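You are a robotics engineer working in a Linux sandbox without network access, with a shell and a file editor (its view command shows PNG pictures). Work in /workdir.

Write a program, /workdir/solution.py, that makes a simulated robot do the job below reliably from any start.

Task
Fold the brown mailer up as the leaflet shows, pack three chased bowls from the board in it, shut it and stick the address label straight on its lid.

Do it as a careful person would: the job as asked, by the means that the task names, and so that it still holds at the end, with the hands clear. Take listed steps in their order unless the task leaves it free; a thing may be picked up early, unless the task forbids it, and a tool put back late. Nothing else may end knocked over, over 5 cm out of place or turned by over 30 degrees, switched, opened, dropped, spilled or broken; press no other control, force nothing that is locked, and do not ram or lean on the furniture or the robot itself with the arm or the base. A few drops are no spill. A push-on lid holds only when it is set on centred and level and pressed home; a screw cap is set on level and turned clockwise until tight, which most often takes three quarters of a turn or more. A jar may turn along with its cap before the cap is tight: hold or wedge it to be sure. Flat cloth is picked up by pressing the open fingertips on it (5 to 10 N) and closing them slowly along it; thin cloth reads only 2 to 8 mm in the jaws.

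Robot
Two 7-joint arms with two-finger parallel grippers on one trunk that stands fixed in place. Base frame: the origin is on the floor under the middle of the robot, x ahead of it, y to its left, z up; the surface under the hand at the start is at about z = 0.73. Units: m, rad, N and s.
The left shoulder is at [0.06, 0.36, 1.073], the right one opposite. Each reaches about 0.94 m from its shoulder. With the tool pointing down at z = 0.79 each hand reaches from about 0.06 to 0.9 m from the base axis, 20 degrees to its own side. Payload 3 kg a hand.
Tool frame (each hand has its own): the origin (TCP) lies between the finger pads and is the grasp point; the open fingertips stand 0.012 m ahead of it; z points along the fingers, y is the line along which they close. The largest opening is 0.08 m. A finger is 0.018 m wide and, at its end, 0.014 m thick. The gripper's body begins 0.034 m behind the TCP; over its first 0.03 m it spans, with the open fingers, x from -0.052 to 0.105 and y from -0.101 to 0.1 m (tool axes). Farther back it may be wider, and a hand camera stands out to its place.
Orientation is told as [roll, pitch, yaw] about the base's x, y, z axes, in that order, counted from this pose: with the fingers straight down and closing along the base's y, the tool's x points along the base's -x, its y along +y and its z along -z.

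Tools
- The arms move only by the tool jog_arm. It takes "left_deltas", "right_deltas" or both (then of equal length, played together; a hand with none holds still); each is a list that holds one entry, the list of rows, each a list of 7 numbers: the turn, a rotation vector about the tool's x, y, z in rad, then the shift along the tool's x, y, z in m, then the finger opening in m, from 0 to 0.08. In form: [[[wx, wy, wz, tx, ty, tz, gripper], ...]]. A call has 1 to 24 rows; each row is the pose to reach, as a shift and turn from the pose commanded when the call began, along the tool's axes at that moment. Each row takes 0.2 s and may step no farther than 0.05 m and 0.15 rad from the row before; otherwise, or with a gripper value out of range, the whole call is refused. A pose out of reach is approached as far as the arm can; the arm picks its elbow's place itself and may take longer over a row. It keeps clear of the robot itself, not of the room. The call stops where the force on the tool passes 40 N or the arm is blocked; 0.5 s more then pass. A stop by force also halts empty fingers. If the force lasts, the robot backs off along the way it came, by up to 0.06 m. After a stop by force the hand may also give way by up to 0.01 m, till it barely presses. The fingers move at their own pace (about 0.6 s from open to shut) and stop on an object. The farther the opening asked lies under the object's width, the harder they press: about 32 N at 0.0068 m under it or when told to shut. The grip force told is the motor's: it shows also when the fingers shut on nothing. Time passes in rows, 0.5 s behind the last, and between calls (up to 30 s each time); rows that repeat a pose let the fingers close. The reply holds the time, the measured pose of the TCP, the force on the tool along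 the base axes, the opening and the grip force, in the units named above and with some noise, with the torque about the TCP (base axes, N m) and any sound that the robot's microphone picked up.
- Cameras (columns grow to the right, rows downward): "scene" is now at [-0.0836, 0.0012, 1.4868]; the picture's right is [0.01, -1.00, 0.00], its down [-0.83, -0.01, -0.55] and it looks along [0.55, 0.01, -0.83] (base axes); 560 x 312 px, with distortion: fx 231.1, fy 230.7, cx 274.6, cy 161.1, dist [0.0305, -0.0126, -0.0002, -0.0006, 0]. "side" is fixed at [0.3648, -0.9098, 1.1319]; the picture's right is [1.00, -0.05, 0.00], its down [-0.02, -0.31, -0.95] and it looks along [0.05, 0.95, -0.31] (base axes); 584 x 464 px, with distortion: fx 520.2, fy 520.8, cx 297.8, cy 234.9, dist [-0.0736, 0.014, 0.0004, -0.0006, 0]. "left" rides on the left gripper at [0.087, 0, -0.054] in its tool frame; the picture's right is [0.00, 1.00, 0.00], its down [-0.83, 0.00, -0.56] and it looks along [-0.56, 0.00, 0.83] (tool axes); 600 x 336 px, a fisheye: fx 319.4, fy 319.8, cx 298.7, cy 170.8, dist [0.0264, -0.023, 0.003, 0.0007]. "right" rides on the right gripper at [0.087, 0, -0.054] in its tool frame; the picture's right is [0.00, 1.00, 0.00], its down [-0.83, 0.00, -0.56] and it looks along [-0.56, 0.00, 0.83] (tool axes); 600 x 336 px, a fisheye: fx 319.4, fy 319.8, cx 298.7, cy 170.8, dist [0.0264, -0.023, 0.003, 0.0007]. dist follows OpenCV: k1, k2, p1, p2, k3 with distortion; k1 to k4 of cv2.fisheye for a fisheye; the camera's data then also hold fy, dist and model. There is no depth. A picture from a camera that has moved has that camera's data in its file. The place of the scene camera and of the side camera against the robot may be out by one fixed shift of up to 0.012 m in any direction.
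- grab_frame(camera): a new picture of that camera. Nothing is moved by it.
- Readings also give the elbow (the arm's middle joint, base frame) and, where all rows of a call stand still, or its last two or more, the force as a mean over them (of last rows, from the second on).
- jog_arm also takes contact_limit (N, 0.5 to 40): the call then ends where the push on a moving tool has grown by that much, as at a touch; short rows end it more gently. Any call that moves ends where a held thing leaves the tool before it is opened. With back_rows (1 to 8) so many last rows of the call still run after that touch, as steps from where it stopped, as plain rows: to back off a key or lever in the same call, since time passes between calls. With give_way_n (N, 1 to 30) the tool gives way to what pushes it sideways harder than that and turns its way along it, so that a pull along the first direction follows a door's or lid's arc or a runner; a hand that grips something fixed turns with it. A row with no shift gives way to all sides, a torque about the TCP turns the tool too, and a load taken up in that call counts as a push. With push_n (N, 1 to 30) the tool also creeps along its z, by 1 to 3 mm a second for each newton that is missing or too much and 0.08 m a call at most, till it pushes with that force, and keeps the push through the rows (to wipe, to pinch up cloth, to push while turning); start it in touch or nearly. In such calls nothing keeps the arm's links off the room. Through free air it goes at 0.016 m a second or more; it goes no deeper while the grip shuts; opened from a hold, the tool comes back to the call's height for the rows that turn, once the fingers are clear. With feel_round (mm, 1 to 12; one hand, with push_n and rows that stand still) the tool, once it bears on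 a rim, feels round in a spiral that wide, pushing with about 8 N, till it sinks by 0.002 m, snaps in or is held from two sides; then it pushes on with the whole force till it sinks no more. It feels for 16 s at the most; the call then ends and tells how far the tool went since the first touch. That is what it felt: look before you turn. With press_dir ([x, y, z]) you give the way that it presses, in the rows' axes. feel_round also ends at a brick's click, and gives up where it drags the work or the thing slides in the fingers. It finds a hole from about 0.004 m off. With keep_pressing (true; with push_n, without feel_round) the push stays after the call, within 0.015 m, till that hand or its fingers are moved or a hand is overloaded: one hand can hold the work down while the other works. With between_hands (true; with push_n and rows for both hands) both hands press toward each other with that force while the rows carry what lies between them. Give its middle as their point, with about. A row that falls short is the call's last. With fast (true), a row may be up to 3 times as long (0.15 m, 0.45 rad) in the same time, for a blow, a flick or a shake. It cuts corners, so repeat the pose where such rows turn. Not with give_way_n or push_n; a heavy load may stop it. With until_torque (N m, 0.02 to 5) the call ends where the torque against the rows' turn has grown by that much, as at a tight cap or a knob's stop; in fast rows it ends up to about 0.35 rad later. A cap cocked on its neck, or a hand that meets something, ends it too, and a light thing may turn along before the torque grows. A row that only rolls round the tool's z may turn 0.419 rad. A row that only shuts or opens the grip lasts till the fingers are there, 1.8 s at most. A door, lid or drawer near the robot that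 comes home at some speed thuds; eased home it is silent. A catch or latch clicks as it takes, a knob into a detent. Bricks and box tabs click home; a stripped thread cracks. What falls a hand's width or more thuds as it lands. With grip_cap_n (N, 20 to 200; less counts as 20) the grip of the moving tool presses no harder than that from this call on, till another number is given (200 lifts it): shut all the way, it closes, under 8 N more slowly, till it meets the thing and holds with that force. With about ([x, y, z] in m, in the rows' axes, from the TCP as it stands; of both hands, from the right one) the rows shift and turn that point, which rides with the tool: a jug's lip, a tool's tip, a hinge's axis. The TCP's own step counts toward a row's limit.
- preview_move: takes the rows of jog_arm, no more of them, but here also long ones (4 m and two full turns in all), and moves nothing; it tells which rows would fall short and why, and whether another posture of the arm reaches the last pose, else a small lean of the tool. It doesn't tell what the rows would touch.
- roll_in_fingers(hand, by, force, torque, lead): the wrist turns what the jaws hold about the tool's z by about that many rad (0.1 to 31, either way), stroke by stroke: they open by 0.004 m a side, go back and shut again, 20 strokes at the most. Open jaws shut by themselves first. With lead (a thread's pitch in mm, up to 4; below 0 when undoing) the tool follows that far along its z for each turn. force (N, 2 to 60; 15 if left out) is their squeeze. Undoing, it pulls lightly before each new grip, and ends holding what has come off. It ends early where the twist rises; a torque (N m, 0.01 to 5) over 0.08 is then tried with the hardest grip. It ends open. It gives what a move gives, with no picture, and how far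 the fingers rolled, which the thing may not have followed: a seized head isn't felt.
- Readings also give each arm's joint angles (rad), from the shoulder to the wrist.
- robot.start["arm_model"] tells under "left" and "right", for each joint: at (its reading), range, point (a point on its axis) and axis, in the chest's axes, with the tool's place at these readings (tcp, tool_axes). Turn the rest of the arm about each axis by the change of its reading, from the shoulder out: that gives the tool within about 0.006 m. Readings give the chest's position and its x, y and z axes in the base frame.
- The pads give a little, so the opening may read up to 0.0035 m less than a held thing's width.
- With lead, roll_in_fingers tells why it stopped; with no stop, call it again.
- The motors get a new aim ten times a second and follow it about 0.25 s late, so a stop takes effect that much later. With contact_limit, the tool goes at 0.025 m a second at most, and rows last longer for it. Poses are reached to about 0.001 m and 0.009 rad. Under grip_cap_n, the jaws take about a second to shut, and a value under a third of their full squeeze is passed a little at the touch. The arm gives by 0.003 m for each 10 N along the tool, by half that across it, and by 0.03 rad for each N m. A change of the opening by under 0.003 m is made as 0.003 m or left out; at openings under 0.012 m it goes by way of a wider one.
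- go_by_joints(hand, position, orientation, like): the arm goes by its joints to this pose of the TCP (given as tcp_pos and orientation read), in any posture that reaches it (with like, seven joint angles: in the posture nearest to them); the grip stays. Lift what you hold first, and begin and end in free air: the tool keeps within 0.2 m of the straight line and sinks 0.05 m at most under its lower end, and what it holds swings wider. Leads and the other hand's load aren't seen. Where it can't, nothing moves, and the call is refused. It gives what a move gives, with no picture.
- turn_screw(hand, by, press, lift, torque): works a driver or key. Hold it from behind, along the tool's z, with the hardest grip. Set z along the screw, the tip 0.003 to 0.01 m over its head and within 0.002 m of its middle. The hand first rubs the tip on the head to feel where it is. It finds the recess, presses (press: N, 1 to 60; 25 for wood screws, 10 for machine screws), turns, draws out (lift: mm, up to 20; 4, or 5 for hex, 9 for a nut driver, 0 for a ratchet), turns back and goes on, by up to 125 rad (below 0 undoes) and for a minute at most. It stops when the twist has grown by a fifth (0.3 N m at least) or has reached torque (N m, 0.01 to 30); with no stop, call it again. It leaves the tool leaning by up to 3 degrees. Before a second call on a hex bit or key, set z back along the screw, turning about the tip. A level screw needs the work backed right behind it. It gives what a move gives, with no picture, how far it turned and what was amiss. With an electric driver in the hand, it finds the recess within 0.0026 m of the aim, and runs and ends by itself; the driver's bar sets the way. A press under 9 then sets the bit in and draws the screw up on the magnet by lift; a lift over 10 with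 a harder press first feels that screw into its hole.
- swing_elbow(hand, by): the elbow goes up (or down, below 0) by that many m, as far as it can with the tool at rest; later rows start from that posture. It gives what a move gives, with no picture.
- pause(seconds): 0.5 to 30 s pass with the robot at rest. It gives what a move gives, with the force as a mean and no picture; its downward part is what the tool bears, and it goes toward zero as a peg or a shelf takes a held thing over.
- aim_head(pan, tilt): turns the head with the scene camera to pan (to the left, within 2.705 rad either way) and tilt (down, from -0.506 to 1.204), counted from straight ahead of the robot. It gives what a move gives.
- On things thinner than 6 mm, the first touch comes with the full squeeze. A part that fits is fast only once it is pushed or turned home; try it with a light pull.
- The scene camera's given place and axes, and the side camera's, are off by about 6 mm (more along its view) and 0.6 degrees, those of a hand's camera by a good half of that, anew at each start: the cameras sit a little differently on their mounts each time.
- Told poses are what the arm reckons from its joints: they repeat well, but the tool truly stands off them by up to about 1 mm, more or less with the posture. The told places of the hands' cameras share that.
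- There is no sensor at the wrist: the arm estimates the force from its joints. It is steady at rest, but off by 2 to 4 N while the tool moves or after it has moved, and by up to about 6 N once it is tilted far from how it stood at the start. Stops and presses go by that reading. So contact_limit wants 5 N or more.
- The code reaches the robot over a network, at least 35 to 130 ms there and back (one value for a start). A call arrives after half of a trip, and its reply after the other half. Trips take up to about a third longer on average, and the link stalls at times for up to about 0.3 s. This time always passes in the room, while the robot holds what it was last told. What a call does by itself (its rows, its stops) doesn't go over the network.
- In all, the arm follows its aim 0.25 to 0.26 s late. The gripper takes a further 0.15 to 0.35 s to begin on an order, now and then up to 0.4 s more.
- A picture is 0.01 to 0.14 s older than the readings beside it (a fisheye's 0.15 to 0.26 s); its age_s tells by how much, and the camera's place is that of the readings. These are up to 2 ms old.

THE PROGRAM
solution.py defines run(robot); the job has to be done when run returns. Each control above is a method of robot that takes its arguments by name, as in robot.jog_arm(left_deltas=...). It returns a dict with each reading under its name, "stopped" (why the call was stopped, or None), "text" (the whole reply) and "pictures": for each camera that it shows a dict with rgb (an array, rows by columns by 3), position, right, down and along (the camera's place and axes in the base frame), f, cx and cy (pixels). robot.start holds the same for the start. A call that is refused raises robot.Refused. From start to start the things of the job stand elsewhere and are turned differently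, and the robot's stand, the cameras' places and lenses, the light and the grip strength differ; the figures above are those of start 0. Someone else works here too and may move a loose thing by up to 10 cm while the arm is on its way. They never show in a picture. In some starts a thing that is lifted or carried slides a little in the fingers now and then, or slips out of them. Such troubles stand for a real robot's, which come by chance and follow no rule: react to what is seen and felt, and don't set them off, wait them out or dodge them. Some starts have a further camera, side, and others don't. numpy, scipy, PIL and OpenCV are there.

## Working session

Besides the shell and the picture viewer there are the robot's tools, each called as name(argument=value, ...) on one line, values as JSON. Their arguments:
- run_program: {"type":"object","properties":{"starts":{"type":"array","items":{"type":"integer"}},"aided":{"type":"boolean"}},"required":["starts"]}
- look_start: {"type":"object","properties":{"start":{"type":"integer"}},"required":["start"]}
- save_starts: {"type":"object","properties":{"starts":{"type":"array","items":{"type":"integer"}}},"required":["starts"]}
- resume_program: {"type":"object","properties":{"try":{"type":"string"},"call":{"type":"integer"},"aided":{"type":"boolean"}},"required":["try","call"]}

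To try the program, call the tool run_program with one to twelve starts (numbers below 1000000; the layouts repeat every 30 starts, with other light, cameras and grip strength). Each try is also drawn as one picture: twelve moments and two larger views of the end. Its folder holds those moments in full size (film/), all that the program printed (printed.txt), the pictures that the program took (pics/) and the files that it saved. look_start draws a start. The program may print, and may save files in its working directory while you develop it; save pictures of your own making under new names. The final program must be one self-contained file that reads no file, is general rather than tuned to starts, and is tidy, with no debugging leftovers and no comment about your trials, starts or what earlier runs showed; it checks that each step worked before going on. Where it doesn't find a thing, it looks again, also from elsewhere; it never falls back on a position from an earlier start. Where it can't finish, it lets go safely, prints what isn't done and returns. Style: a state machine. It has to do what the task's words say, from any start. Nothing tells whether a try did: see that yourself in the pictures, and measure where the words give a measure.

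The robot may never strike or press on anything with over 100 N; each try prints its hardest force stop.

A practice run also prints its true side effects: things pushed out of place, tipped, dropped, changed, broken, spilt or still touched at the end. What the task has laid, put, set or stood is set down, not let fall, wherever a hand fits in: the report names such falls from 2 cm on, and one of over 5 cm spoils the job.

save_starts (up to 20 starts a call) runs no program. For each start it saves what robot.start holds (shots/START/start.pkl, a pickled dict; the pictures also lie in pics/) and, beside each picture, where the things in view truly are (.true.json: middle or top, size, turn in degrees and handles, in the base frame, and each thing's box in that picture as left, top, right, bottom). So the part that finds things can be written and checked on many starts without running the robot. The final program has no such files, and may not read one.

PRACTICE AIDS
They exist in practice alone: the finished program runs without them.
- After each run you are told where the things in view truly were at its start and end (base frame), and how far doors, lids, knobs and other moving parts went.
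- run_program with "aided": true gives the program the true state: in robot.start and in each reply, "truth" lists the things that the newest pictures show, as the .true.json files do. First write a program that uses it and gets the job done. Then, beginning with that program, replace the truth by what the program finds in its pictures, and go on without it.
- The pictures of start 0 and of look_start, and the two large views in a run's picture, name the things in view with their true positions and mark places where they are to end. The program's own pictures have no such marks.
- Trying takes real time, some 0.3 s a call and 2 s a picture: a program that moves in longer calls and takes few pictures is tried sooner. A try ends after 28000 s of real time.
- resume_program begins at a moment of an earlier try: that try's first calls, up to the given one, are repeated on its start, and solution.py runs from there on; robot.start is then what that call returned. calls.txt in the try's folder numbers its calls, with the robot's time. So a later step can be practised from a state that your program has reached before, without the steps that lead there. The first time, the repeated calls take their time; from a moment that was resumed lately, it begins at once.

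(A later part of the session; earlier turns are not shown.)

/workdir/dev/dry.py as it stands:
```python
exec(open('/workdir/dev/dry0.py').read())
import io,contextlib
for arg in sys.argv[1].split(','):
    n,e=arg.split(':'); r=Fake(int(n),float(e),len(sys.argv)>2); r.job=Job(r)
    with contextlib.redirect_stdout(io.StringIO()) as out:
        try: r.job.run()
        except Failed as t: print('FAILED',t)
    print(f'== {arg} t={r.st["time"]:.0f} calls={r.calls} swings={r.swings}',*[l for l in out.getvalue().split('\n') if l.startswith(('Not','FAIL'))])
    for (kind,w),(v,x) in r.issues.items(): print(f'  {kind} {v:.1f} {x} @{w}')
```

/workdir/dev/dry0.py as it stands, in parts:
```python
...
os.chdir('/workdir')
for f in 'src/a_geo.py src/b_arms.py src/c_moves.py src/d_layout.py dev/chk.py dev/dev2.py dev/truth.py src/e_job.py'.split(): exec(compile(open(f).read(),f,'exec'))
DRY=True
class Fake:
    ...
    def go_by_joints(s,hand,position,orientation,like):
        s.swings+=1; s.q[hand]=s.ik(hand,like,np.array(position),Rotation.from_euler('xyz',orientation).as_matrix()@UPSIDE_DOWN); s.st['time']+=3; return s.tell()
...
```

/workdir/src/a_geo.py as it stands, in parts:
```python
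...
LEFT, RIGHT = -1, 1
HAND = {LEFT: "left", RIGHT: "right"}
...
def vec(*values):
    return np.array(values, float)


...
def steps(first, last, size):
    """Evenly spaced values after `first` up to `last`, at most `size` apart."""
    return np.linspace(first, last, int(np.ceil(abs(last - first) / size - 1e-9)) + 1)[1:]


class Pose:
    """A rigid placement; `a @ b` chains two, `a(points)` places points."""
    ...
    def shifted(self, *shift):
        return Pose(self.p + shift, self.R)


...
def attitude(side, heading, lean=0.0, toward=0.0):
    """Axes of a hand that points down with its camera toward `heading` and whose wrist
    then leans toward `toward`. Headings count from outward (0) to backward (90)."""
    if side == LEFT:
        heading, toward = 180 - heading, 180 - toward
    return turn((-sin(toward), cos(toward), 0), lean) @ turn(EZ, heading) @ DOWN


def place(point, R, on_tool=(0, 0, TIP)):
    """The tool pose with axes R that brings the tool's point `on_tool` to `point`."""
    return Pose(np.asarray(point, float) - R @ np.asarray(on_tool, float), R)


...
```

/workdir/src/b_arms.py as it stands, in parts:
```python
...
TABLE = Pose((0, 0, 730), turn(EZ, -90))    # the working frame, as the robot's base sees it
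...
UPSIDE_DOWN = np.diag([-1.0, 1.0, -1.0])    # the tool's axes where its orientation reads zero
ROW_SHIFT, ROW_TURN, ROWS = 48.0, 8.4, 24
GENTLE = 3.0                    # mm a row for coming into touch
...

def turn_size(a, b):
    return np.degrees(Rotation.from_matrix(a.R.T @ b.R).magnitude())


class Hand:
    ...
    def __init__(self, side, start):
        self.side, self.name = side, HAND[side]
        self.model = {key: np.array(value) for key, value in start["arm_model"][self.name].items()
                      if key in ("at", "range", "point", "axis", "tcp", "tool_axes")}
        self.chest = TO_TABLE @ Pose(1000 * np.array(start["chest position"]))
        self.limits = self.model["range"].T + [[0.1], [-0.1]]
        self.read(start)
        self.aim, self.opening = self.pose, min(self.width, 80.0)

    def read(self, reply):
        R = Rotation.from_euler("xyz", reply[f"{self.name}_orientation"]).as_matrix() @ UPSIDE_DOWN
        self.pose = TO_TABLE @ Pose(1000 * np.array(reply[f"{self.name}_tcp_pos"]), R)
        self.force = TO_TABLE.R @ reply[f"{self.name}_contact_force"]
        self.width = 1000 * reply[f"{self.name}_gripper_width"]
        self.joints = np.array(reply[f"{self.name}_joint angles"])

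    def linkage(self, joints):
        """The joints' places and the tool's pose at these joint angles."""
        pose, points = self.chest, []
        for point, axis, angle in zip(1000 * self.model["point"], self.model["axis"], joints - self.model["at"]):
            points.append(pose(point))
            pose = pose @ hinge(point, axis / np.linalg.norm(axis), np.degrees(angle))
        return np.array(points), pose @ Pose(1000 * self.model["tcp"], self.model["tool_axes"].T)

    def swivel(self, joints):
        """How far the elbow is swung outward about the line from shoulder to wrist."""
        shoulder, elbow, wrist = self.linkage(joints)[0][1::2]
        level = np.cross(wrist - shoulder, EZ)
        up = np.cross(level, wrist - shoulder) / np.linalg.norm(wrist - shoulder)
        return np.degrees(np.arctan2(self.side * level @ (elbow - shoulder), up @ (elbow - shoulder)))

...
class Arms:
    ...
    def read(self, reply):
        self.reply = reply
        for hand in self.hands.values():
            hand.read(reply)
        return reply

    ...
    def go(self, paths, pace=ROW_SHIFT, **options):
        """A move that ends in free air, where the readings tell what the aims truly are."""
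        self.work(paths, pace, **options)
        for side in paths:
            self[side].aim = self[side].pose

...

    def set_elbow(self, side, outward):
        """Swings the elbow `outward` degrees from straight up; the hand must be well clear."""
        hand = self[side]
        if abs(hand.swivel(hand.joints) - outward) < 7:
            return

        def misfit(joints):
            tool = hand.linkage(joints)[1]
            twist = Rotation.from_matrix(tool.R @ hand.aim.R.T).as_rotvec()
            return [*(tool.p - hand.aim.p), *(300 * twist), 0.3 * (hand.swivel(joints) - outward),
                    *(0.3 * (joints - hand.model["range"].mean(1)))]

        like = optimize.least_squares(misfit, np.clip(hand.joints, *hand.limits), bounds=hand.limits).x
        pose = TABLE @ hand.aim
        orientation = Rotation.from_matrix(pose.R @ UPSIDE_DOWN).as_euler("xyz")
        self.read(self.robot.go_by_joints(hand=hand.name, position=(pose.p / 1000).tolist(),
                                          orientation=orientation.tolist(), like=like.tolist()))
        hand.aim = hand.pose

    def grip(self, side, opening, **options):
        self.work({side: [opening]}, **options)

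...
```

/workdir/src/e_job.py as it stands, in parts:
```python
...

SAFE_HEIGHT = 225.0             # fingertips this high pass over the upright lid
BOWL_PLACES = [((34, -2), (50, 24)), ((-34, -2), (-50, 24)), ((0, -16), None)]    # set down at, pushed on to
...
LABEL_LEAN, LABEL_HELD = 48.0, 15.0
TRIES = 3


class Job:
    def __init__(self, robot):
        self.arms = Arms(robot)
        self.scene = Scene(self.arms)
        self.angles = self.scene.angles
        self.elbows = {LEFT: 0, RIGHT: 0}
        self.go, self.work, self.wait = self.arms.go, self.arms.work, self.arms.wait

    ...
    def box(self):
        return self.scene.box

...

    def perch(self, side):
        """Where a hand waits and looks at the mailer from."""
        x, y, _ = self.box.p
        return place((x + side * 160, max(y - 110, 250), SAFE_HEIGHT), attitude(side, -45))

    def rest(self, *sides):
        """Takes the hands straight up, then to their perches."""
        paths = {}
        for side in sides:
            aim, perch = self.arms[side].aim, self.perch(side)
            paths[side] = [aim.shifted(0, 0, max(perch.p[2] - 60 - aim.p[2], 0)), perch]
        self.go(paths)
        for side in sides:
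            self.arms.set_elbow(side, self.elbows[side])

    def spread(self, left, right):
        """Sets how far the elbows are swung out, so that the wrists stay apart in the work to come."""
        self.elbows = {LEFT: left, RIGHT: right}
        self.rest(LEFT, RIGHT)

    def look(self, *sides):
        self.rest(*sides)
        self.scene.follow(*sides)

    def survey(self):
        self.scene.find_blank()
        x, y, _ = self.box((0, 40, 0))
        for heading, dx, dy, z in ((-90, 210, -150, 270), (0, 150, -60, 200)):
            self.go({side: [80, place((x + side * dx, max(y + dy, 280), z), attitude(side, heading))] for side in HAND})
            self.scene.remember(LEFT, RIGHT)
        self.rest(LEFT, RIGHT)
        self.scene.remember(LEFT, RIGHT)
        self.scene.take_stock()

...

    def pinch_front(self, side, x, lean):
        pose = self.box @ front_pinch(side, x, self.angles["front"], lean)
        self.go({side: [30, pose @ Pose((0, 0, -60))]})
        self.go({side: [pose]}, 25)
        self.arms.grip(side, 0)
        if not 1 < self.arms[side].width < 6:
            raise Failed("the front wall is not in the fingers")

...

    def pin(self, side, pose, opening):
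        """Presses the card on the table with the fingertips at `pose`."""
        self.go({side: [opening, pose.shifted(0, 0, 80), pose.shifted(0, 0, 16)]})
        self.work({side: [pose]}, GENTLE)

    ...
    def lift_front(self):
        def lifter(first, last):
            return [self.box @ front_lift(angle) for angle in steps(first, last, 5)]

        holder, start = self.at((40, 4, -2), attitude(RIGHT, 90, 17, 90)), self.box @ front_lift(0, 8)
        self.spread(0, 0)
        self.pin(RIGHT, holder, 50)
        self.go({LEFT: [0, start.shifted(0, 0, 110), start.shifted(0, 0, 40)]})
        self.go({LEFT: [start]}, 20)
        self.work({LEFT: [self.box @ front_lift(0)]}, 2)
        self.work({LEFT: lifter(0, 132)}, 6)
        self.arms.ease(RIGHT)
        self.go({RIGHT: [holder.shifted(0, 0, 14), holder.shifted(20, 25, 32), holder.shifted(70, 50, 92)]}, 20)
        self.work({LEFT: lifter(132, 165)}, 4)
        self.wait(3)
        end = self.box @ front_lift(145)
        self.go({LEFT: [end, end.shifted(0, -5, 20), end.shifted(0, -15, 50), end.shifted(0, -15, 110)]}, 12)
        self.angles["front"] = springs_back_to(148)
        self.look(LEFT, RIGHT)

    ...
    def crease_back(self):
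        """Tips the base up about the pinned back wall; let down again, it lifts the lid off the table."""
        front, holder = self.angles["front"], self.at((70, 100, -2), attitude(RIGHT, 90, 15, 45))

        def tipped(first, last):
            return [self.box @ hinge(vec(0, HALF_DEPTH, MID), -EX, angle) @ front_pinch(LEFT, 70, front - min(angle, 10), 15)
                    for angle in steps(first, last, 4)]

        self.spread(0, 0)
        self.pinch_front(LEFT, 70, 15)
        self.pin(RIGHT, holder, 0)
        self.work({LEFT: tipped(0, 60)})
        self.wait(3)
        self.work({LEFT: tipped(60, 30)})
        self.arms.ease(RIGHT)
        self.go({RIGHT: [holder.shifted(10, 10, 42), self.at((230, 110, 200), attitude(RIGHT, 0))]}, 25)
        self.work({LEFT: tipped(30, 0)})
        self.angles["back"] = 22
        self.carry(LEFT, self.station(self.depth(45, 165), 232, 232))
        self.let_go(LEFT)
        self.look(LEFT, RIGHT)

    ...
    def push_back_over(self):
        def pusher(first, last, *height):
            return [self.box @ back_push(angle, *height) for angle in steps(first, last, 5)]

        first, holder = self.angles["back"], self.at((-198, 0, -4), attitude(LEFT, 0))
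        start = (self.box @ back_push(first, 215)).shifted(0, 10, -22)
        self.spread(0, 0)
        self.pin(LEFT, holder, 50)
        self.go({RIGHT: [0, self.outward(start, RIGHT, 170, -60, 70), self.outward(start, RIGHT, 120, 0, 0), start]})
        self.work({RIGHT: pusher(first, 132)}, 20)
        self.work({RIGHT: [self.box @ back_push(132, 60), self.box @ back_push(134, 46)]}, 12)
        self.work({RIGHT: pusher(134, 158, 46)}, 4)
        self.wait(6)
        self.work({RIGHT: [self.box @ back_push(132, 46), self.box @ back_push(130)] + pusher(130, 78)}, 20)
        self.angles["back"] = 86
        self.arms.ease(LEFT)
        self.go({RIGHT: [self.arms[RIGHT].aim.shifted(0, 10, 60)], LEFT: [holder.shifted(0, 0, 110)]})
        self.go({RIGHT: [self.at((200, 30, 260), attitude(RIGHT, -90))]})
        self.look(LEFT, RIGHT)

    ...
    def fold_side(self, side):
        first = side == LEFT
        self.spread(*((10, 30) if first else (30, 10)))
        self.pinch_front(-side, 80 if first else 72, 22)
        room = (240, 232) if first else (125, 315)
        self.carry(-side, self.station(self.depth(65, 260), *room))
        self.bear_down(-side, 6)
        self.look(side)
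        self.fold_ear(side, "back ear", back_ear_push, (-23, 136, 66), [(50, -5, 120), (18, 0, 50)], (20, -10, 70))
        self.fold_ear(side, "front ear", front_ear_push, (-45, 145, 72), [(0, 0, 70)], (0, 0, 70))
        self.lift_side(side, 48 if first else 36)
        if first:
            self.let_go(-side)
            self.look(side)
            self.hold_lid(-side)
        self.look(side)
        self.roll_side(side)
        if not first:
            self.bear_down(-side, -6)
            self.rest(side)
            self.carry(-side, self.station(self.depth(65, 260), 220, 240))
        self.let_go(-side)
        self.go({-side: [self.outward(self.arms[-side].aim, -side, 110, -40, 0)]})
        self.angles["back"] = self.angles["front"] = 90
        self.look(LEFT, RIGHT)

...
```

```bash
cd /workdir; python3 - <<'E'
s=open('src/e_job.py').read()
i=s.index('    def perch'); j=s.index('    def rest')
s=s[:i]+'''    def perch(self, side):
        """Where a hand waits and looks at the mailer from."""
        x, y, _ = clear_of_shoulder(side, self.box.p + (side * 160, -110, 0))
        return place((x, y, SAFE_HEIGHT), attitude(side, np.degrees(np.arctan2(y - self.box.p[1] - 40, 160))))

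'''+s[j:]
s=s.replace('''            self.go({side: [80, place((x + side * dx, max(y + dy, 280), z), attitude(side, heading))] for side in HAND})''','''            self.go({side: [80, place(clear_of_shoulder(side, (x + side * dx, y + dy, z)), attitude(side, heading))]
                     for side in HAND})''')
s=s.replace("SAFE_HEIGHT = 225.0","SAFE_HEIGHT = 235.0")
open('src/e_job.py','w').write(s)
s=open('src/b_arms.py').read()
s=s.replace('''def turn_size''','''def clear_of_shoulder(side, point):
    """The point, moved ahead if need be so that the elbow does not fold up to its stop."""
    x, y, z = point
    return vec(x, max(y, SHOULDER[1] + np.sqrt(max(340 ** 2 - (side * x - SHOULDER[0]) ** 2, 240 ** 2))), z)


def turn_size''')
s=s.replace("ROW_SHIFT,","SHOULDER = vec(360, 60, 343)\nROW_SHIFT,",1)
s=s.replace('''        def misfit(joints):
            tool = hand.linkage(joints)[1]
            twist = Rotation.from_matrix(tool.R @ hand.aim.R.T).as_rotvec()
            return [*(tool.p - hand.aim.p), *(300 * twist), 0.3 * (hand.swivel(joints) - outward),
                    *(0.3 * (joints - hand.model["range"].mean(1)))]

        like = optimize.least_squares(misfit, np.clip(hand.joints, *hand.limits), bounds=hand.limits).x
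''','''        def misfit(joints):
            tool = hand.linkage(joints)[1]
            twist = Rotation.from_matrix(tool.R @ hand.aim.R.T).as_rotvec()
            return [*(tool.p - hand.aim.p), *(300 * twist), 2 * (hand.swivel(joints) - outward), 3 * (joints[0] - self.q1[side])]

        like = optimize.least_squares(misfit, np.clip(hand.joints, *hand.limits), bounds=hand.limits).x
''').replace(", 3 * (joints[0] - self.q1[side])","")
open('src/b_arms.py','w').write(s)
E
sed -i 's/^PS=.*/PS=[-15,0,20,40,60]/; s/R\[a,30\]/R[a,40]/' dev/scan.py; time python3 dev/scan.py 19:416.5,20:260,21:505
```

```text
== slide  right: -15: 0: 20: 40:j1 60:
  L-15   31   69   26   90   90  slide:13<bring_to_edge:7
  L  0   -9   36   -4   80   80  slide:10<bring_to_edge:7
  L 20    8  -26  -86    8    8 W slide:11<bring_to_edge:7
  L 40   53   90   26   90   90 W/j1 slide:13<bring_to_edge:7
  L 60   58   90   26   90   90 W slide:13<bring_to_edge:7
== lift_front  right: -15: 0: 20:R/j1/j2 40:R/j1/j2 60:R/j1/j2
  L-15  -64  -46  -35  -10  -10 j3/j6/j7 lift_front:11<fold_front:3
  L  0  -29    6  -35   68   68 R/j1/j2/j6/j7 lift_front:12<fold_front:3
  L 20  -29    6  -35   54   54 R/W/j1/j2/j6/j7 bear_down:1<crease_front:11
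  L 40  -29    6  -35   68   68 R/W/j1/j2/j6/j7 lift_front:12<fold_front:3
  L 60  -29  -16  -35   68   68 R/W/j1/j2/j7 lift_front:12<fold_front:3
== crease_back  right: -15: 0: 20:R/j1/j2 40: 60:
  L-15   26   -2   13   85   85 j1 crease_back:11<fold_back:2
  L  0   25   -3  -18   85   85  crease_back:11<fold_back:2
  L 20   26   -2   35   85   85 W/j1 crease_back:11<fold_back:2
  L 40   26   -2   35   85   85 W/j1 crease_back:11<fold_back:2
  L 60   26   -2   35   85   85 W/j1 crease_back:11<fold_back:2
== lift_back  right: -15: 0: 20:j1/j7 40:j1/j7 60:j1/j7
  L-15  101  114   34  105   95 j1 lift_back:10<fold_back:4
  L  0  101  114   34  105   95 j1 lift_back:10<fold_back:4
  L 20  100   99   33  104   95 W/j1 lift_back:10<fold_back:4
  L 40  101  114   33  104   94 W/j1 lift_back:10<fold_back:4
  L 60  101  114   33  104   94 W/j1 lift_back:10<fold_back:4
== push_back_over  right: -15: 0: 20: 40:R/j1/j2 60:R/j1/j2
  L-15  -24  -44  -72   -9   -9 W push_back_over:9<fold_back:5
  L  0  -24  -44  -72   -9   -9 W push_back_over:9<fold_back:5
  L 20  -23  -44  -75   -9   -9 W push_back_over:9<fold_back:5
  L 40  -23  -43  -72   -9   -9 W push_back_over:9<fold_back:5
  L 60  -23  -43  -72   -9   -9 W push_back_over:9<fold_back:5
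== fold_side-1  right: -15: 0: 20:j1 40: 60:
  L-15  -23  -56   55   55   55  fold_ear:9<fold_side:8
  L  0  -26  -42   55   55   55  fold_ear:9<fold_side:8
  L 20    9   -7   29   44   53 R/W/j1/j7 roll_side:19<fold_side:16
  L 40   67   54   67   67   67 R/W/j1/j7 roll_side:19<fold_side:16
  L 60   67   54   67   67   67 R/W/j2/j7 roll_side:19<fold_side:16
== fold_side1  right: -15: 0: 20:R/j1/j2/j6/j7 40:R/j1/j2/j6/j7 60:R/j1/j2/j6/j7
  L-15  -36  -39  -45   53   53 W roll_side:19<fold_side:16
  L  0  -25  -56  -55   40   40  roll_side:19<fold_side:16
  L 20   46   46   46  106  106 W/j1 fold_ear:9<fold_side:8
  L 40   61   46   46  106  106 W fold_ear:9<fold_side:8
  L 60   61   46   46  106  106 W fold_ear:9<fold_side:8
== pack  right: -15: 0: 20: 40: 60:
  L-15  -54  -54  -54  -54  -54 R/W/j1/j2/j3/j4 rest:6<look:1
  L  0   -3   22   22   22   22 R/W/j2/j4 pack_bowl:28<pack:3
  L 20  -52  -24  -18  -18  -18 R/W/j2/j4 rest:6<look:1
  L 40   59   59   59   59   59 R/W/j1/j2/j3/j4 pack_bowl:28<pack:3
  L 60   59   59   59   59   59 R/W/j1/j2/j3/j4 pack_bowl:28<pack:3
== fold_tuck  right: -15: 0: 20:j1 40:j1 60:
  L-15  -35   32  -27   50   50  fold_tuck:10
  L  0  -35   29  -27   29   29 j6 fold_tuck:19
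  L 20  -35    5  -65   15   15 W/j1/j6 fold_tuck:19
  L 40  -35   32  -27   50   50 W fold_tuck:10
  L 60  -35   32  -27   50   50 W fold_tuck:10
== fold_wing-1  right: -15: 0: 20:j1 40:j1 60:
  L-15  100  134  101  172  172 W rest:6<look:1
  L  0  107  154  121  182  182  fold_wing:9
  L 20   98  158  119  182  182 W fold_wing:9
  L 40  107  173  112  182  182 W fold_wing:9
  L 60  111  172  121  182  182 W fold_wing:9
== fold_wing1  right: -15: 0: 20: 40: 60:
  L-15  108  135  111  173  173  rest:6<look:1
  L  0  113  139  131  119  141  fold_wing:9
  L 20   71   96   96   88  117 W fold_wing:9
  L 40  170  182  182  182  182 W/j1 fold_wing:9
  L 60  180  182  182  182  182 W fold_wing:9
== shut  right: -15: 0: 20:R/j1 40:R/j1 60:R/j1
  L-15  106   72   54  116  116  rest:6<look:1
  L  0  137  100   84  151  151  rest:6<look:1
  L 20  157  140  103  157  157 W shut:11
  L 40  157  140  103  157  157 W shut:11
  L 60  157  140  103  157  157 W shut:11
== stick_label  right: -15:R/j3/j4/j5/j6/j7 0:R/j2/j4/j5/j6 20:j1/j2/j4/j5 40:j1/j2/j4/j5 60:j2/j4/j5
  L-15  -16   41   55   55   55  rest:6
  L  0   11   58   79   79   79  rest:6
  L 20   11   88  103  103  103 W rest:6
  L 40   11  103  103  103  103 W rest:6
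  L 60   11  103  103  103  103 W rest:6<string>:29: RuntimeWarning: divide by zero encountered in scalar divide

real	1m8.268s
user	1m7.993s
sys	0m0.286s
```

```bash
cd /workdir; python3 - <<'E'
import re
s=open('src/b_arms.py').read()
i=s.index('    def set_elbow'); j=s.index('    def grip')
s=s[:i]+'''    def change_posture(self, side, misposture):
        """Takes the arm to the nearest posture for the same tool pose in which `misposture` is zero."""
        hand = self[side]

        def misfit(joints):
            tool = hand.linkage(joints)[1]
            twist = Rotation.from_matrix(tool.R @ hand.aim.R.T).as_rotvec()
            return [*(tool.p - hand.aim.p), *(300 * twist), misposture(joints)]

        like = optimize.least_squares(misfit, np.clip(hand.joints, *hand.limits), bounds=hand.limits).x
        pose = TABLE @ hand.aim
        orientation = Rotation.from_matrix(pose.R @ UPSIDE_DOWN).as_euler("xyz")
        self.read(self.robot.go_by_joints(hand=hand.name, position=(pose.p / 1000).tolist(),
                                          orientation=orientation.tolist(), like=like.tolist()))
        hand.aim = hand.pose

    def swing_elbow(self, side, outward):
        """Swings the elbow to `outward` degrees from straight up; the hand must be in free air."""
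        hand = self[side]
        if abs(hand.swivel(hand.joints) - outward) > 6:
            for angle in steps(hand.swivel(hand.joints), outward, 17):
                self.change_posture(side, lambda joints: hand.swivel(joints) - angle)

    def untwist(self, side):
        """Undoes the twist that the upper arm gathers as it moves about."""
        if abs(self[side].joints[UPPER_ARM]) > 0.3:
            for twist in steps(self[side].joints[UPPER_ARM], 0, 0.7):
                self.change_posture(side, lambda joints: 60 * (joints[UPPER_ARM] - twist))

'''+s[j:]
s=s.replace("SHOULDER = vec","UPPER_ARM = 2\nSHOULDER = vec")
open('src/b_arms.py','w').write(s)
s=open('src/e_job.py').read()
s=re.sub(r"        self\.spread\(.*\n","",s)
i=s.index('    def spread'); j=s.index('    def look')
s=s[:i]+s[j:]
s=s.replace("            self.arms.set_elbow(side, self.elbows[side])","            self.arms.untwist(side)").replace("        self.elbows = {LEFT: 0, RIGHT: 0}\n","")
s=s.replace('''    def pinch_front(self, side, x, lean):''','''    def pinch_front(self, side, x, lean, elbow=0):''')
s=s.replace('''        self.go({side: [30, pose @ Pose((0, 0, -60))]})
''','''        self.go({side: [30, pose @ Pose((0, 0, -60))]})
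        self.arms.swing_elbow(side, elbow)
''')
s=s.replace('''    def pin(self, side, pose, opening):''','''    def pin(self, side, pose, opening, elbow=0):''')
s=s.replace('''        self.go({side: [opening, pose.shifted(0, 0, 80), pose.shifted(0, 0, 16)]})
''','''        self.go({side: [opening, pose.shifted(0, 0, 70)]})
        self.arms.swing_elbow(side, elbow)
        self.go({side: [pose.shifted(0, 0, 16)]})
''')
s=s.replace("self.pinch_front(-side, 80 if first else 72, 22)","self.pinch_front(-side, 80 if first else 72, 22, EL['side'+str(side)])")
s=s.replace("self.pin(RIGHT, holder, 50)","self.pin(RIGHT, holder, 50, EL['front'])").replace("self.pin(RIGHT, holder, 0)","self.pin(RIGHT, holder, 0, EL['crease'])").replace("self.pin(LEFT, holder, 50)","self.pin(LEFT, holder, 50, EL['over'])")
s=s.replace("TRIES = 3\n","TRIES = 3\nEL={'front':30,'crease':30,'over':0,'side-1':45,'side1':40}\n")
open('src/e_job.py','w').write(s)
s=open('dev/dry.py').read()
s=s.replace("    for (kind,w),(v,x) in r.issues.items(): print(f'  {kind} {v:.1f} {x} @{w}')","""    G={}
    for (kind,w),(v,x) in r.issues.items(): G.setdefault((kind,w.split('<')[0].split(':')[0]+'<'+w.split('<')[-1]),[]).append((v,x,w.split('<')[0].split(':')[-1]))
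    for (kind,w),L in G.items(): v,x,l=min(L); print(f'  {kind} {v:.1f} {x} @{w} line {l} of',','.join(k[2] for k in L))""")
s=s.replace("import io,contextlib","import io,contextlib\nif os.environ.get('EL'): EL.update(eval(os.environ['EL']))")
open('dev/dry.py','w').write(s)
E
time python3 dev/dry.py 19:416.5,20:260,21:505
```

```text
== 19:416.5 t=786 calls=265 swings=73
  limit left 0.0 j7 @lift_front<fold_front:3 line 9 of 9
  elbow -475.4  @pinch_front<fold_side:2 line 4 of 4
  elbow -487.2  @carry<fold_side:4 line 4 of 4
  elbow -485.8  @bear_down<fold_side:5 line 1 of 1
  elbow -659.8  @rest<look:1 line 6 of 6
  elbow -484.2  @fold_ear<fold_side:7 line 11 of 8,9,11,13
  elbow -484.2  @fold_ear<fold_side:8 line 11 of 8,9,11,13
  REACH right -166.7 [-1.2  1.7  1.4  2.6 -1.9  1.4  2. ] @fold_ear<fold_side:8 line 8 of 8,9,11
  limit right 0.0 j2 @fold_ear<fold_side:8 line 11 of 8,9,11,13
  REACH right -62.6 [-1.2  1.7  1.5  2.4 -1.7  1.4  2. ] @lift_side<fold_side:9 line 6 of 6
  limit right 0.0 j2 @lift_side<fold_side:9 line 6 of 6,8,9,10,12,14
  elbow -497.9  @lift_side<fold_side:9 line 7 of 6,7,8,9,10,12,14
  limit right 0.0 j7 @rest<look:1 line 6 of 6
  elbow -483.5  @roll_side<fold_side:15 line 16 of 16,17,19,21,23,24,26,27,29,30,32,33,35,36
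  elbow -485.8  @bear_down<fold_side:17 line 1 of 1
  elbow -485.8  @rest<fold_side:18 line 6 of 6
  elbow -486.5  @carry<fold_side:19 line 4 of 4
  elbow -490.3  @let_go<fold_side:20 line 3 of 1,2,3
  elbow -558.0  @fold_side<fold_side:21 line 21 of 21
  elbow -669.5  @pack_bowl<pack:2 line 19 of 10,12,13,14,19,21,22,23,25,26,27,28
  elbow -640.2  @fold_tuck<fold_tuck:4 line 4 of 4
  elbow -640.2  @hold_wall<fold_tuck:5 line 2 of 2,3
  elbow -640.2  @bear_down<hold_wall:6 line 1 of 1
  elbow -618.3  @fold_tuck<fold_tuck:7 line 7 of 7
  elbow -474.2  @fold_tuck<fold_tuck:8 line 8 of 8
  elbow -496.4  @fold_tuck<fold_tuck:9 line 9 of 9
  elbow -495.1  @fold_tuck<fold_tuck:11 line 11 of 11
  elbow -495.1  @fold_tuck<fold_tuck:13 line 13 of 13
  elbow -502.3  @fold_tuck<fold_tuck:14 line 14 of 14
  elbow -498.9  @fold_tuck<fold_tuck:16 line 16 of 16
  elbow -478.1  @fold_tuck<fold_tuck:17 line 17 of 17
  elbow -475.7  @fold_tuck<fold_tuck:18 line 18 of 18
  elbow -478.0  @fold_tuck<fold_tuck:20 line 20 of 20
  elbow -478.7  @fold_tuck<fold_tuck:22 line 22 of 22
  elbow -627.0  @fold_tuck<fold_tuck:23 line 23 of 23
  elbow -627.0  @let_go<fold_tuck:24 line 1 of 1,2,3
  elbow -620.2  @fold_wing<fold_wing:5 line 5 of 5
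  elbow -618.2  @hold_wall<fold_wing:6 line 2 of 2,3
  elbow -653.7  @fold_wing<fold_wing:7 line 7 of 7
  limit left 0.0 j7 @fold_wing<fold_wing:7 line 7 of 7
  limit left 0.0 j7 @fold_wing<fold_wing:8 line 8 of 8
  elbow -628.3  @fold_wing<fold_wing:8 line 8 of 8
  limit left 0.0 j7 @fold_wing<fold_wing:10 line 10 of 10
  elbow -621.2  @fold_wing<fold_wing:10 line 10 of 10
  elbow -654.5  @fold_wing<fold_wing:12 line 12 of 12
  elbow -585.1  @let_go<fold_wing:14 line 1 of 1,2,3
  limit right 0.0 j7 @fold_wing<fold_wing:7 line 7 of 7
  limit right 0.0 j7 @fold_wing<fold_wing:8 line 8 of 8
  limit right 0.0 j7 @fold_wing<fold_wing:10 line 10 of 10
  elbow -659.8  @shut<shut:2 line 2 of 2
  elbow -659.8  @shut<shut:3 line 3 of 3
  elbow -659.8  @shut<shut:4 line 4 of 4
  elbow -659.8  @shut<shut:5 line 5 of 5
  elbow -659.8  @bear_down<shut:6 line 1 of 1
  elbow -659.8  @shut<shut:8 line 8 of 8
  elbow -659.8  @shut<shut:10 line 10 of 10
  elbow -613.7  @stick_label<stick_label:2 line 2 of 2
  elbow -613.7  @stick_label<stick_label:5 line 5 of 5
  elbow -613.7  @stick_label<stick_label:6 line 6 of 6
  elbow -613.7  @stick_label<stick_label:7 line 7 of 7
  elbow -613.7  @stick_label<stick_label:8 line 8 of 8
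  elbow -613.7  @stick_label<stick_label:12 line 12 of 12
  elbow -613.7  @rest<rest:6 line 6 of 6
  limit right 0.0 j2 @rest<rest:6 line 6 of 6
== 20:260 t=778 calls=264 swings=71
  trunk left 188.8 [-141.  189.  341.] @lift_front<fold_front:3 line 6 of 6,9
  limit left 0.0 j6 @lift_front<fold_front:3 line 9 of 6,7,8,9
  REACH left -30.4 [ 2.7  0.6 -1.5  2.7  1.   0.4  0.3] @rest<look:1 line 6 of 6
  trunk left 156.0 [-67. 156. 368.] @rest<look:1 line 6 of 6
  limit left 0.0 j2 @rest<look:1 line 6 of 6
  limit left 0.0 j2 @crease_front<fold_front:4 line 8 of 7,8,13
  limit left 0.0 j2 @bear_down<crease_front:11 line 1 of 1
  limit right 0.0 j2 @pin<crease_back:9 line 2 of 2
  elbow -492.9  @pinch_front<fold_side:2 line 4 of 4,5
  elbow -524.0  @carry<fold_side:4 line 4 of 4
  elbow -522.8  @bear_down<fold_side:5 line 1 of 1
  elbow -673.5  @rest<look:1 line 6 of 6
  elbow -521.4  @fold_ear<fold_side:7 line 11 of 8,9,11,13
  elbow -521.4  @fold_ear<fold_side:8 line 11 of 8,9,11,13
  limit right 0.0 j7 @fold_ear<fold_side:8 line 8 of 8
  elbow -533.1  @lift_side<fold_side:9 line 7 of 6,7,8,9,10,12,14
  elbow -520.7  @roll_side<fold_side:15 line 16 of 16,17,19,21,23,24,26,27,29,30,32,33,35,36
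  elbow -522.7  @bear_down<fold_side:17 line 1 of 1
  elbow -522.7  @rest<fold_side:18 line 6 of 6
  elbow -523.3  @carry<fold_side:19 line 4 of 4
  elbow -510.1  @let_go<fold_side:20 line 3 of 1,2,3
  elbow -575.5  @fold_side<fold_side:21 line 21 of 21
  elbow -684.1  @pack_bowl<pack:2 line 12 of 10,12,13,14,19,21,22,23,25,26,28,27
  REACH left -23.4 [-2.1  1.7  1.8  2.9 -1.4  1.8  0.9] @pack_bowl<pack:2 line 10 of 10
  limit left 0.0 j2 @pack_bowl<pack:2 line 19 of 10,12,19,21,22,23,25,26,27
  elbow -656.5  @fold_tuck<fold_tuck:4 line 4 of 4
  elbow -656.5  @hold_wall<fold_tuck:5 line 2 of 2,3
  elbow -656.5  @bear_down<hold_wall:6 line 1 of 1
  elbow -637.3  @fold_tuck<fold_tuck:7 line 7 of 7
  elbow -502.2  @fold_tuck<fold_tuck:8 line 8 of 8
  elbow -531.6  @fold_tuck<fold_tuck:9 line 9 of 9
  elbow -530.9  @fold_tuck<fold_tuck:11 line 11 of 11
  elbow -530.3  @fold_tuck<fold_tuck:13 line 13 of 13
  elbow -536.8  @fold_tuck<fold_tuck:14 line 14 of 14
  elbow -530.9  @fold_tuck<fold_tuck:16 line 16 of 16
  elbow -507.4  @fold_tuck<fold_tuck:17 line 17 of 17
  elbow -505.2  @fold_tuck<fold_tuck:18 line 18 of 18
  elbow -507.6  @fold_tuck<fold_tuck:20 line 20 of 20
  elbow -507.8  @fold_tuck<fold_tuck:22 line 22 of 22
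  elbow -645.9  @fold_tuck<fold_tuck:23 line 23 of 23
  elbow -645.9  @let_go<fold_tuck:24 line 1 of 1,2,3
  elbow -642.3  @fold_wing<fold_wing:5 line 5 of 5
  elbow -640.7  @hold_wall<fold_wing:6 line 2 of 2,3
  elbow -663.5  @fold_wing<fold_wing:7 line 7 of 7
  limit left 0.0 j7 @fold_wing<fold_wing:7 line 7 of 7
  limit left 0.0 j7 @fold_wing<fold_wing:8 line 8 of 8
  elbow -642.2  @fold_wing<fold_wing:8 line 8 of 8
  limit left 0.0 j7 @fold_wing<fold_wing:10 line 10 of 10
  elbow -638.9  @fold_wing<fold_wing:10 line 10 of 10
  elbow -666.6  @fold_wing<fold_wing:12 line 12 of 12
  elbow -606.5  @let_go<fold_wing:14 line 1 of 1,2,3
  elbow -673.5  @shut<shut:2 line 2 of 2
  elbow -673.5  @shut<shut:3 line 3 of 3
  elbow -673.5  @shut<shut:4 line 4 of 4
  elbow -673.5  @shut<shut:5 line 5 of 5
  elbow -673.5  @bear_down<shut:6 line 1 of 1
  elbow -673.5  @shut<shut:8 line 8 of 8
  elbow -673.5  @shut<shut:10 line 10 of 10
  elbow -636.8  @stick_label<stick_label:2 line 2 of 2
  elbow -636.8  @stick_label<stick_label:5 line 5 of 5
  limit right 0.0 j4 @stick_label<stick_label:5 line 5 of 5
  limit right 0.0 j5 @stick_label<stick_label:6 line 6 of 6
  elbow -636.8  @stick_label<stick_label:6 line 6 of 6
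  limit right 0.0 j5 @stick_label<stick_label:7 line 7 of 7
  elbow -636.8  @stick_label<stick_label:7 line 7 of 7
  limit right 0.0 j5 @stick_label<stick_label:8 line 8 of 8
  elbow -636.8  @stick_label<stick_label:8 line 8 of 8
  limit right 0.0 j2 @stick_label<stick_label:12 line 12 of 12
  elbow -636.8  @stick_label<stick_label:12 line 12 of 12
  limit right 0.0 j2 @rest<rest:6 line 6 of 6
  elbow -636.8  @rest<rest:6 line 6 of 6
== 21:505 t=709 calls=265 swings=46
  limit left 0.0 j6 @lift_front<fold_front:3 line 9 of 9
  elbow -496.3  @pinch_front<fold_side:2 line 4 of 4,5
  elbow -530.7  @carry<fold_side:4 line 4 of 4
  elbow -529.8  @bear_down<fold_side:5 line 1 of 1
  elbow -630.3  @rest<look:1 line 6 of 6
  elbow -528.9  @fold_ear<fold_side:7 line 11 of 8,9,11,13
  elbow -528.9  @fold_ear<fold_side:8 line 11 of 8,9,11,13
  elbow -536.4  @lift_side<fold_side:9 line 7 of 6,7,8,9,10,12,14
  elbow -528.8  @roll_side<fold_side:15 line 16 of 16,17,19,21,23,24,26,27,29,30,32,33,35,36
  elbow -530.1  @bear_down<fold_side:17 line 1 of 1
  elbow -530.1  @rest<fold_side:18 line 6 of 6
  elbow -530.5  @carry<fold_side:19 line 4 of 4
  elbow -512.3  @let_go<fold_side:20 line 3 of 1,2,3
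  elbow -573.0  @fold_side<fold_side:21 line 21 of 21
  elbow -631.2  @pack_bowl<pack:2 line 19 of 10,12,13,14,19,21,22,23,25,26,27,28
  REACH left -248.9 [-0.1  1.6  0.5  0.3 -0.5  1.8  0. ] @pack_bowl<pack:2 line 19 of 19
  elbow -610.2  @fold_tuck<fold_tuck:4 line 4 of 4
  elbow -610.2  @hold_wall<fold_tuck:5 line 2 of 2,3
  elbow -610.2  @bear_down<hold_wall:6 line 1 of 1
  elbow -593.2  @fold_tuck<fold_tuck:7 line 7 of 7
  elbow -470.5  @fold_tuck<fold_tuck:8 line 8 of 8
  elbow -490.4  @fold_tuck<fold_tuck:9 line 9 of 9
  elbow -485.2  @fold_tuck<fold_tuck:11 line 11 of 11
  elbow -485.2  @fold_tuck<fold_tuck:13 line 13 of 13
  elbow -492.4  @fold_tuck<fold_tuck:14 line 14 of 14
  elbow -491.0  @fold_tuck<fold_tuck:16 line 16 of 16
  elbow -471.1  @fold_tuck<fold_tuck:17 line 17 of 17
  elbow -468.2  @fold_tuck<fold_tuck:18 line 18 of 18
  elbow -470.8  @fold_tuck<fold_tuck:20 line 20 of 20
  elbow -472.5  @fold_tuck<fold_tuck:22 line 22 of 22
  elbow -583.3  @fold_tuck<fold_tuck:23 line 23 of 23
  elbow -583.3  @let_go<fold_tuck:24 line 1 of 1,2,3
  elbow -595.3  @fold_wing<fold_wing:5 line 5 of 5
  elbow -580.7  @hold_wall<fold_wing:6 line 2 of 2,3
  elbow -621.5  @fold_wing<fold_wing:7 line 7 of 7
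  elbow -612.8  @fold_wing<fold_wing:8 line 8 of 8
  elbow -612.7  @fold_wing<fold_wing:10 line 10 of 10
  elbow -641.6  @fold_wing<fold_wing:12 line 12 of 12
  elbow -545.1  @let_go<fold_wing:14 line 1 of 1,2,3
  elbow -630.3  @shut<shut:2 line 2 of 2
  elbow -630.3  @shut<shut:3 line 3 of 3
  elbow -630.3  @shut<shut:4 line 4 of 4
  elbow -630.3  @shut<shut:5 line 5 of 5
  elbow -630.3  @bear_down<shut:6 line 1 of 1
  elbow -630.3  @shut<shut:8 line 8 of 8
  elbow -630.3  @shut<shut:10 line 10 of 10
  elbow -595.3  @stick_label<stick_label:2 line 2 of 2
  elbow -595.3  @stick_label<stick_label:5 line 5 of 5
  REACH right -45.2 [ 0.7  0.5 -0.5  2.4 -0.  -0.4 -1.3] @stick_label<stick_label:5 line 5 of 5
  elbow -595.3  @stick_label<stick_label:6 line 6 of 6
  REACH right -28.3 [ 0.5  0.7 -0.3  2.3  0.  -0.5 -1.3] @stick_label<stick_label:6 line 6 of 6
  elbow -595.3  @stick_label<stick_label:7 line 7 of 7
  limit right 0.0 j6 @stick_label<stick_label:8 line 8 of 8
  elbow -595.3  @stick_label<stick_label:8 line 8 of 8
  REACH right -6.7 [ 0.6  0.5 -0.4  2.4 -0.  -0.5 -1.3] @stick_label<stick_label:8 line 8 of 8
  limit right 0.1 j6 @stick_label<stick_label:12 line 12 of 12
  elbow -595.3  @stick_label<stick_label:12 line 12 of 12
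  elbow -595.3  @rest<rest:6 line 6 of 6
real	0m23.939s
user	0m23.686s
sys	0m0.186s
```

```bash
cd /workdir; python3 - <<'E'
s=open('src/e_job.py').read()
i=s.index('    def rest'); j=s.index('    def look')
s=s[:i]+'''    def rest(self, *sides):
        """Takes the hands up and to their perches; an arm whose elbow was swung out goes last."""
        def way(side):
            aim, perch = self.arms[side].aim, self.perch(side)
            return [aim.shifted(0, 0, max(perch.p[2] - 60 - aim.p[2], 0)), perch]

        for swung in (False, True):
            if group := [side for side in sides if self.arms[side].swung == swung and swung <= self.arms[side].swung]:
                for side in group:
                    self.arms.swing_elbow(side, 0)
                self.go({side: way(side) for side in group})
                sides = [side for side in sides if side not in group]
                for side in group:
                    self.arms.untwist(side)

'''+s[j:]
s=s.replace(" and swung <= self.arms[side].swung","").replace("                sides = [side for side in sides if side not in group]\n","")
s=s.replace("'side1':40","'side1':22")
open('src/e_job.py','w').write(s)
s=open('src/b_arms.py').read()
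s=s.replace('''        if abs(hand.swivel(hand.joints) - outward) > 6:
''','''        if (outward or hand.swung) and abs(hand.swivel(hand.joints) - outward) > 6:
''').replace('''joints) - angle)
''','''joints) - angle)
        hand.swung = bool(outward)
''').replace("        self.aim, self.opening = self.pose, min(self.width, 80.0)","        self.aim, self.opening, self.swung = self.pose, min(self.width, 80.0), False")
open('src/b_arms.py','w').write(s)
s=open('dev/dry.py').read()
i=s.index("    G={}")
s=s[:i]+'''    G={}
    for (kind,w),(v,x) in r.issues.items(): G.setdefault(kind,[]).append((v,x,w))
    for kind,L in G.items():
        seen={}
        for v,x,w in L:
            k=w.split('<')[0].split(':')[0]
            if k not in seen or v<seen[k][0]: seen[k]=(v,x,w)
        print('  '+kind+':',' | '.join(f'{v:.0f} {x} @{w}' for v,x,w in list(seen.values())[:5]),f'(+{len(seen)-5})'*(len(seen)>5))
'''
open('dev/dry.py','w').write(s)
E
time python3 dev/dry.py 19:416.5,20:260,21:505
```

```text
== 19:416.5 t=733 calls=269 swings=53
  limit left: 0 j7 @lift_front:9<fold_front:3 
  limit right: 0 j2 @rest:10 | 0 j2 @fold_ear:8<fold_side:8 | 0 j2 @lift_side:6<fold_side:9 | 0 j7 @fold_wing:8 
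  REACH right: -167 [-1.2  1.7  1.4  2.6 -1.9  1.4  2. ] @fold_ear:8<fold_side:8 | -63 [-1.2  1.7  1.5  2.4 -1.7  1.4  2. ] @lift_side:6<fold_side:9 
  elbow: -469  @fold_side:21 | -469  @rest:10<look:1 
== 20:260 t=788 calls=268 swings=72
  trunk left: 189 [-141.  189.  341.] @lift_front:6<fold_front:3 | 163 [-74. 163. 376.] @rest:10<look:1 
  limit left: 0 j6 @lift_front:9<fold_front:3 | 0 j2 @rest:10<look:1 | 0 j2 @crease_front:8<fold_front:4 | 0 j2 @bear_down:1<crease_front:11 | 0 j2 @pin:2<lift_back:7 (+3)
  REACH left: -30 [ 2.7  0.6 -1.5  2.7  1.   0.3  0.4] @rest:10<look:1 | -6 [ 1.  -1.7 -1.4  3.  -1.4  1.7  0.8] @pack_bowl:10<pack:2 
  gap: 13 fork/fork @rest:10<look:1 | -27 fork/fork @push_back_over:10<fold_back:5 
  limit right: 0 j3 @rest:10<look:1 | 0 j7 @fold_ear:8<fold_side:8 | 0 j5 @stick_label:6 
  elbow: -481  @fold_side:21 | -645  @rest:10<look:1 | -686  @pack_bowl:10<pack:2 | -653  @fold_tuck:4 | -653  @hold_wall:2<fold_tuck:5 (+3)
== 21:505 t=647 calls=269 swings=23
  limit left: 0 j6 @lift_front:9<fold_front:3 | 0 j6 @fold_tuck:9 
  elbow: -470  @fold_side:21 | -470  @rest:10<look:1 
  REACH right: -45 [ 0.7  0.5 -0.4  2.4 -0.  -0.4 -1.3] @stick_label:5 
  limit right: 0 j6 @stick_label:8 
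real	0m25.630s
user	0m25.640s
sys	0m0.069s
```

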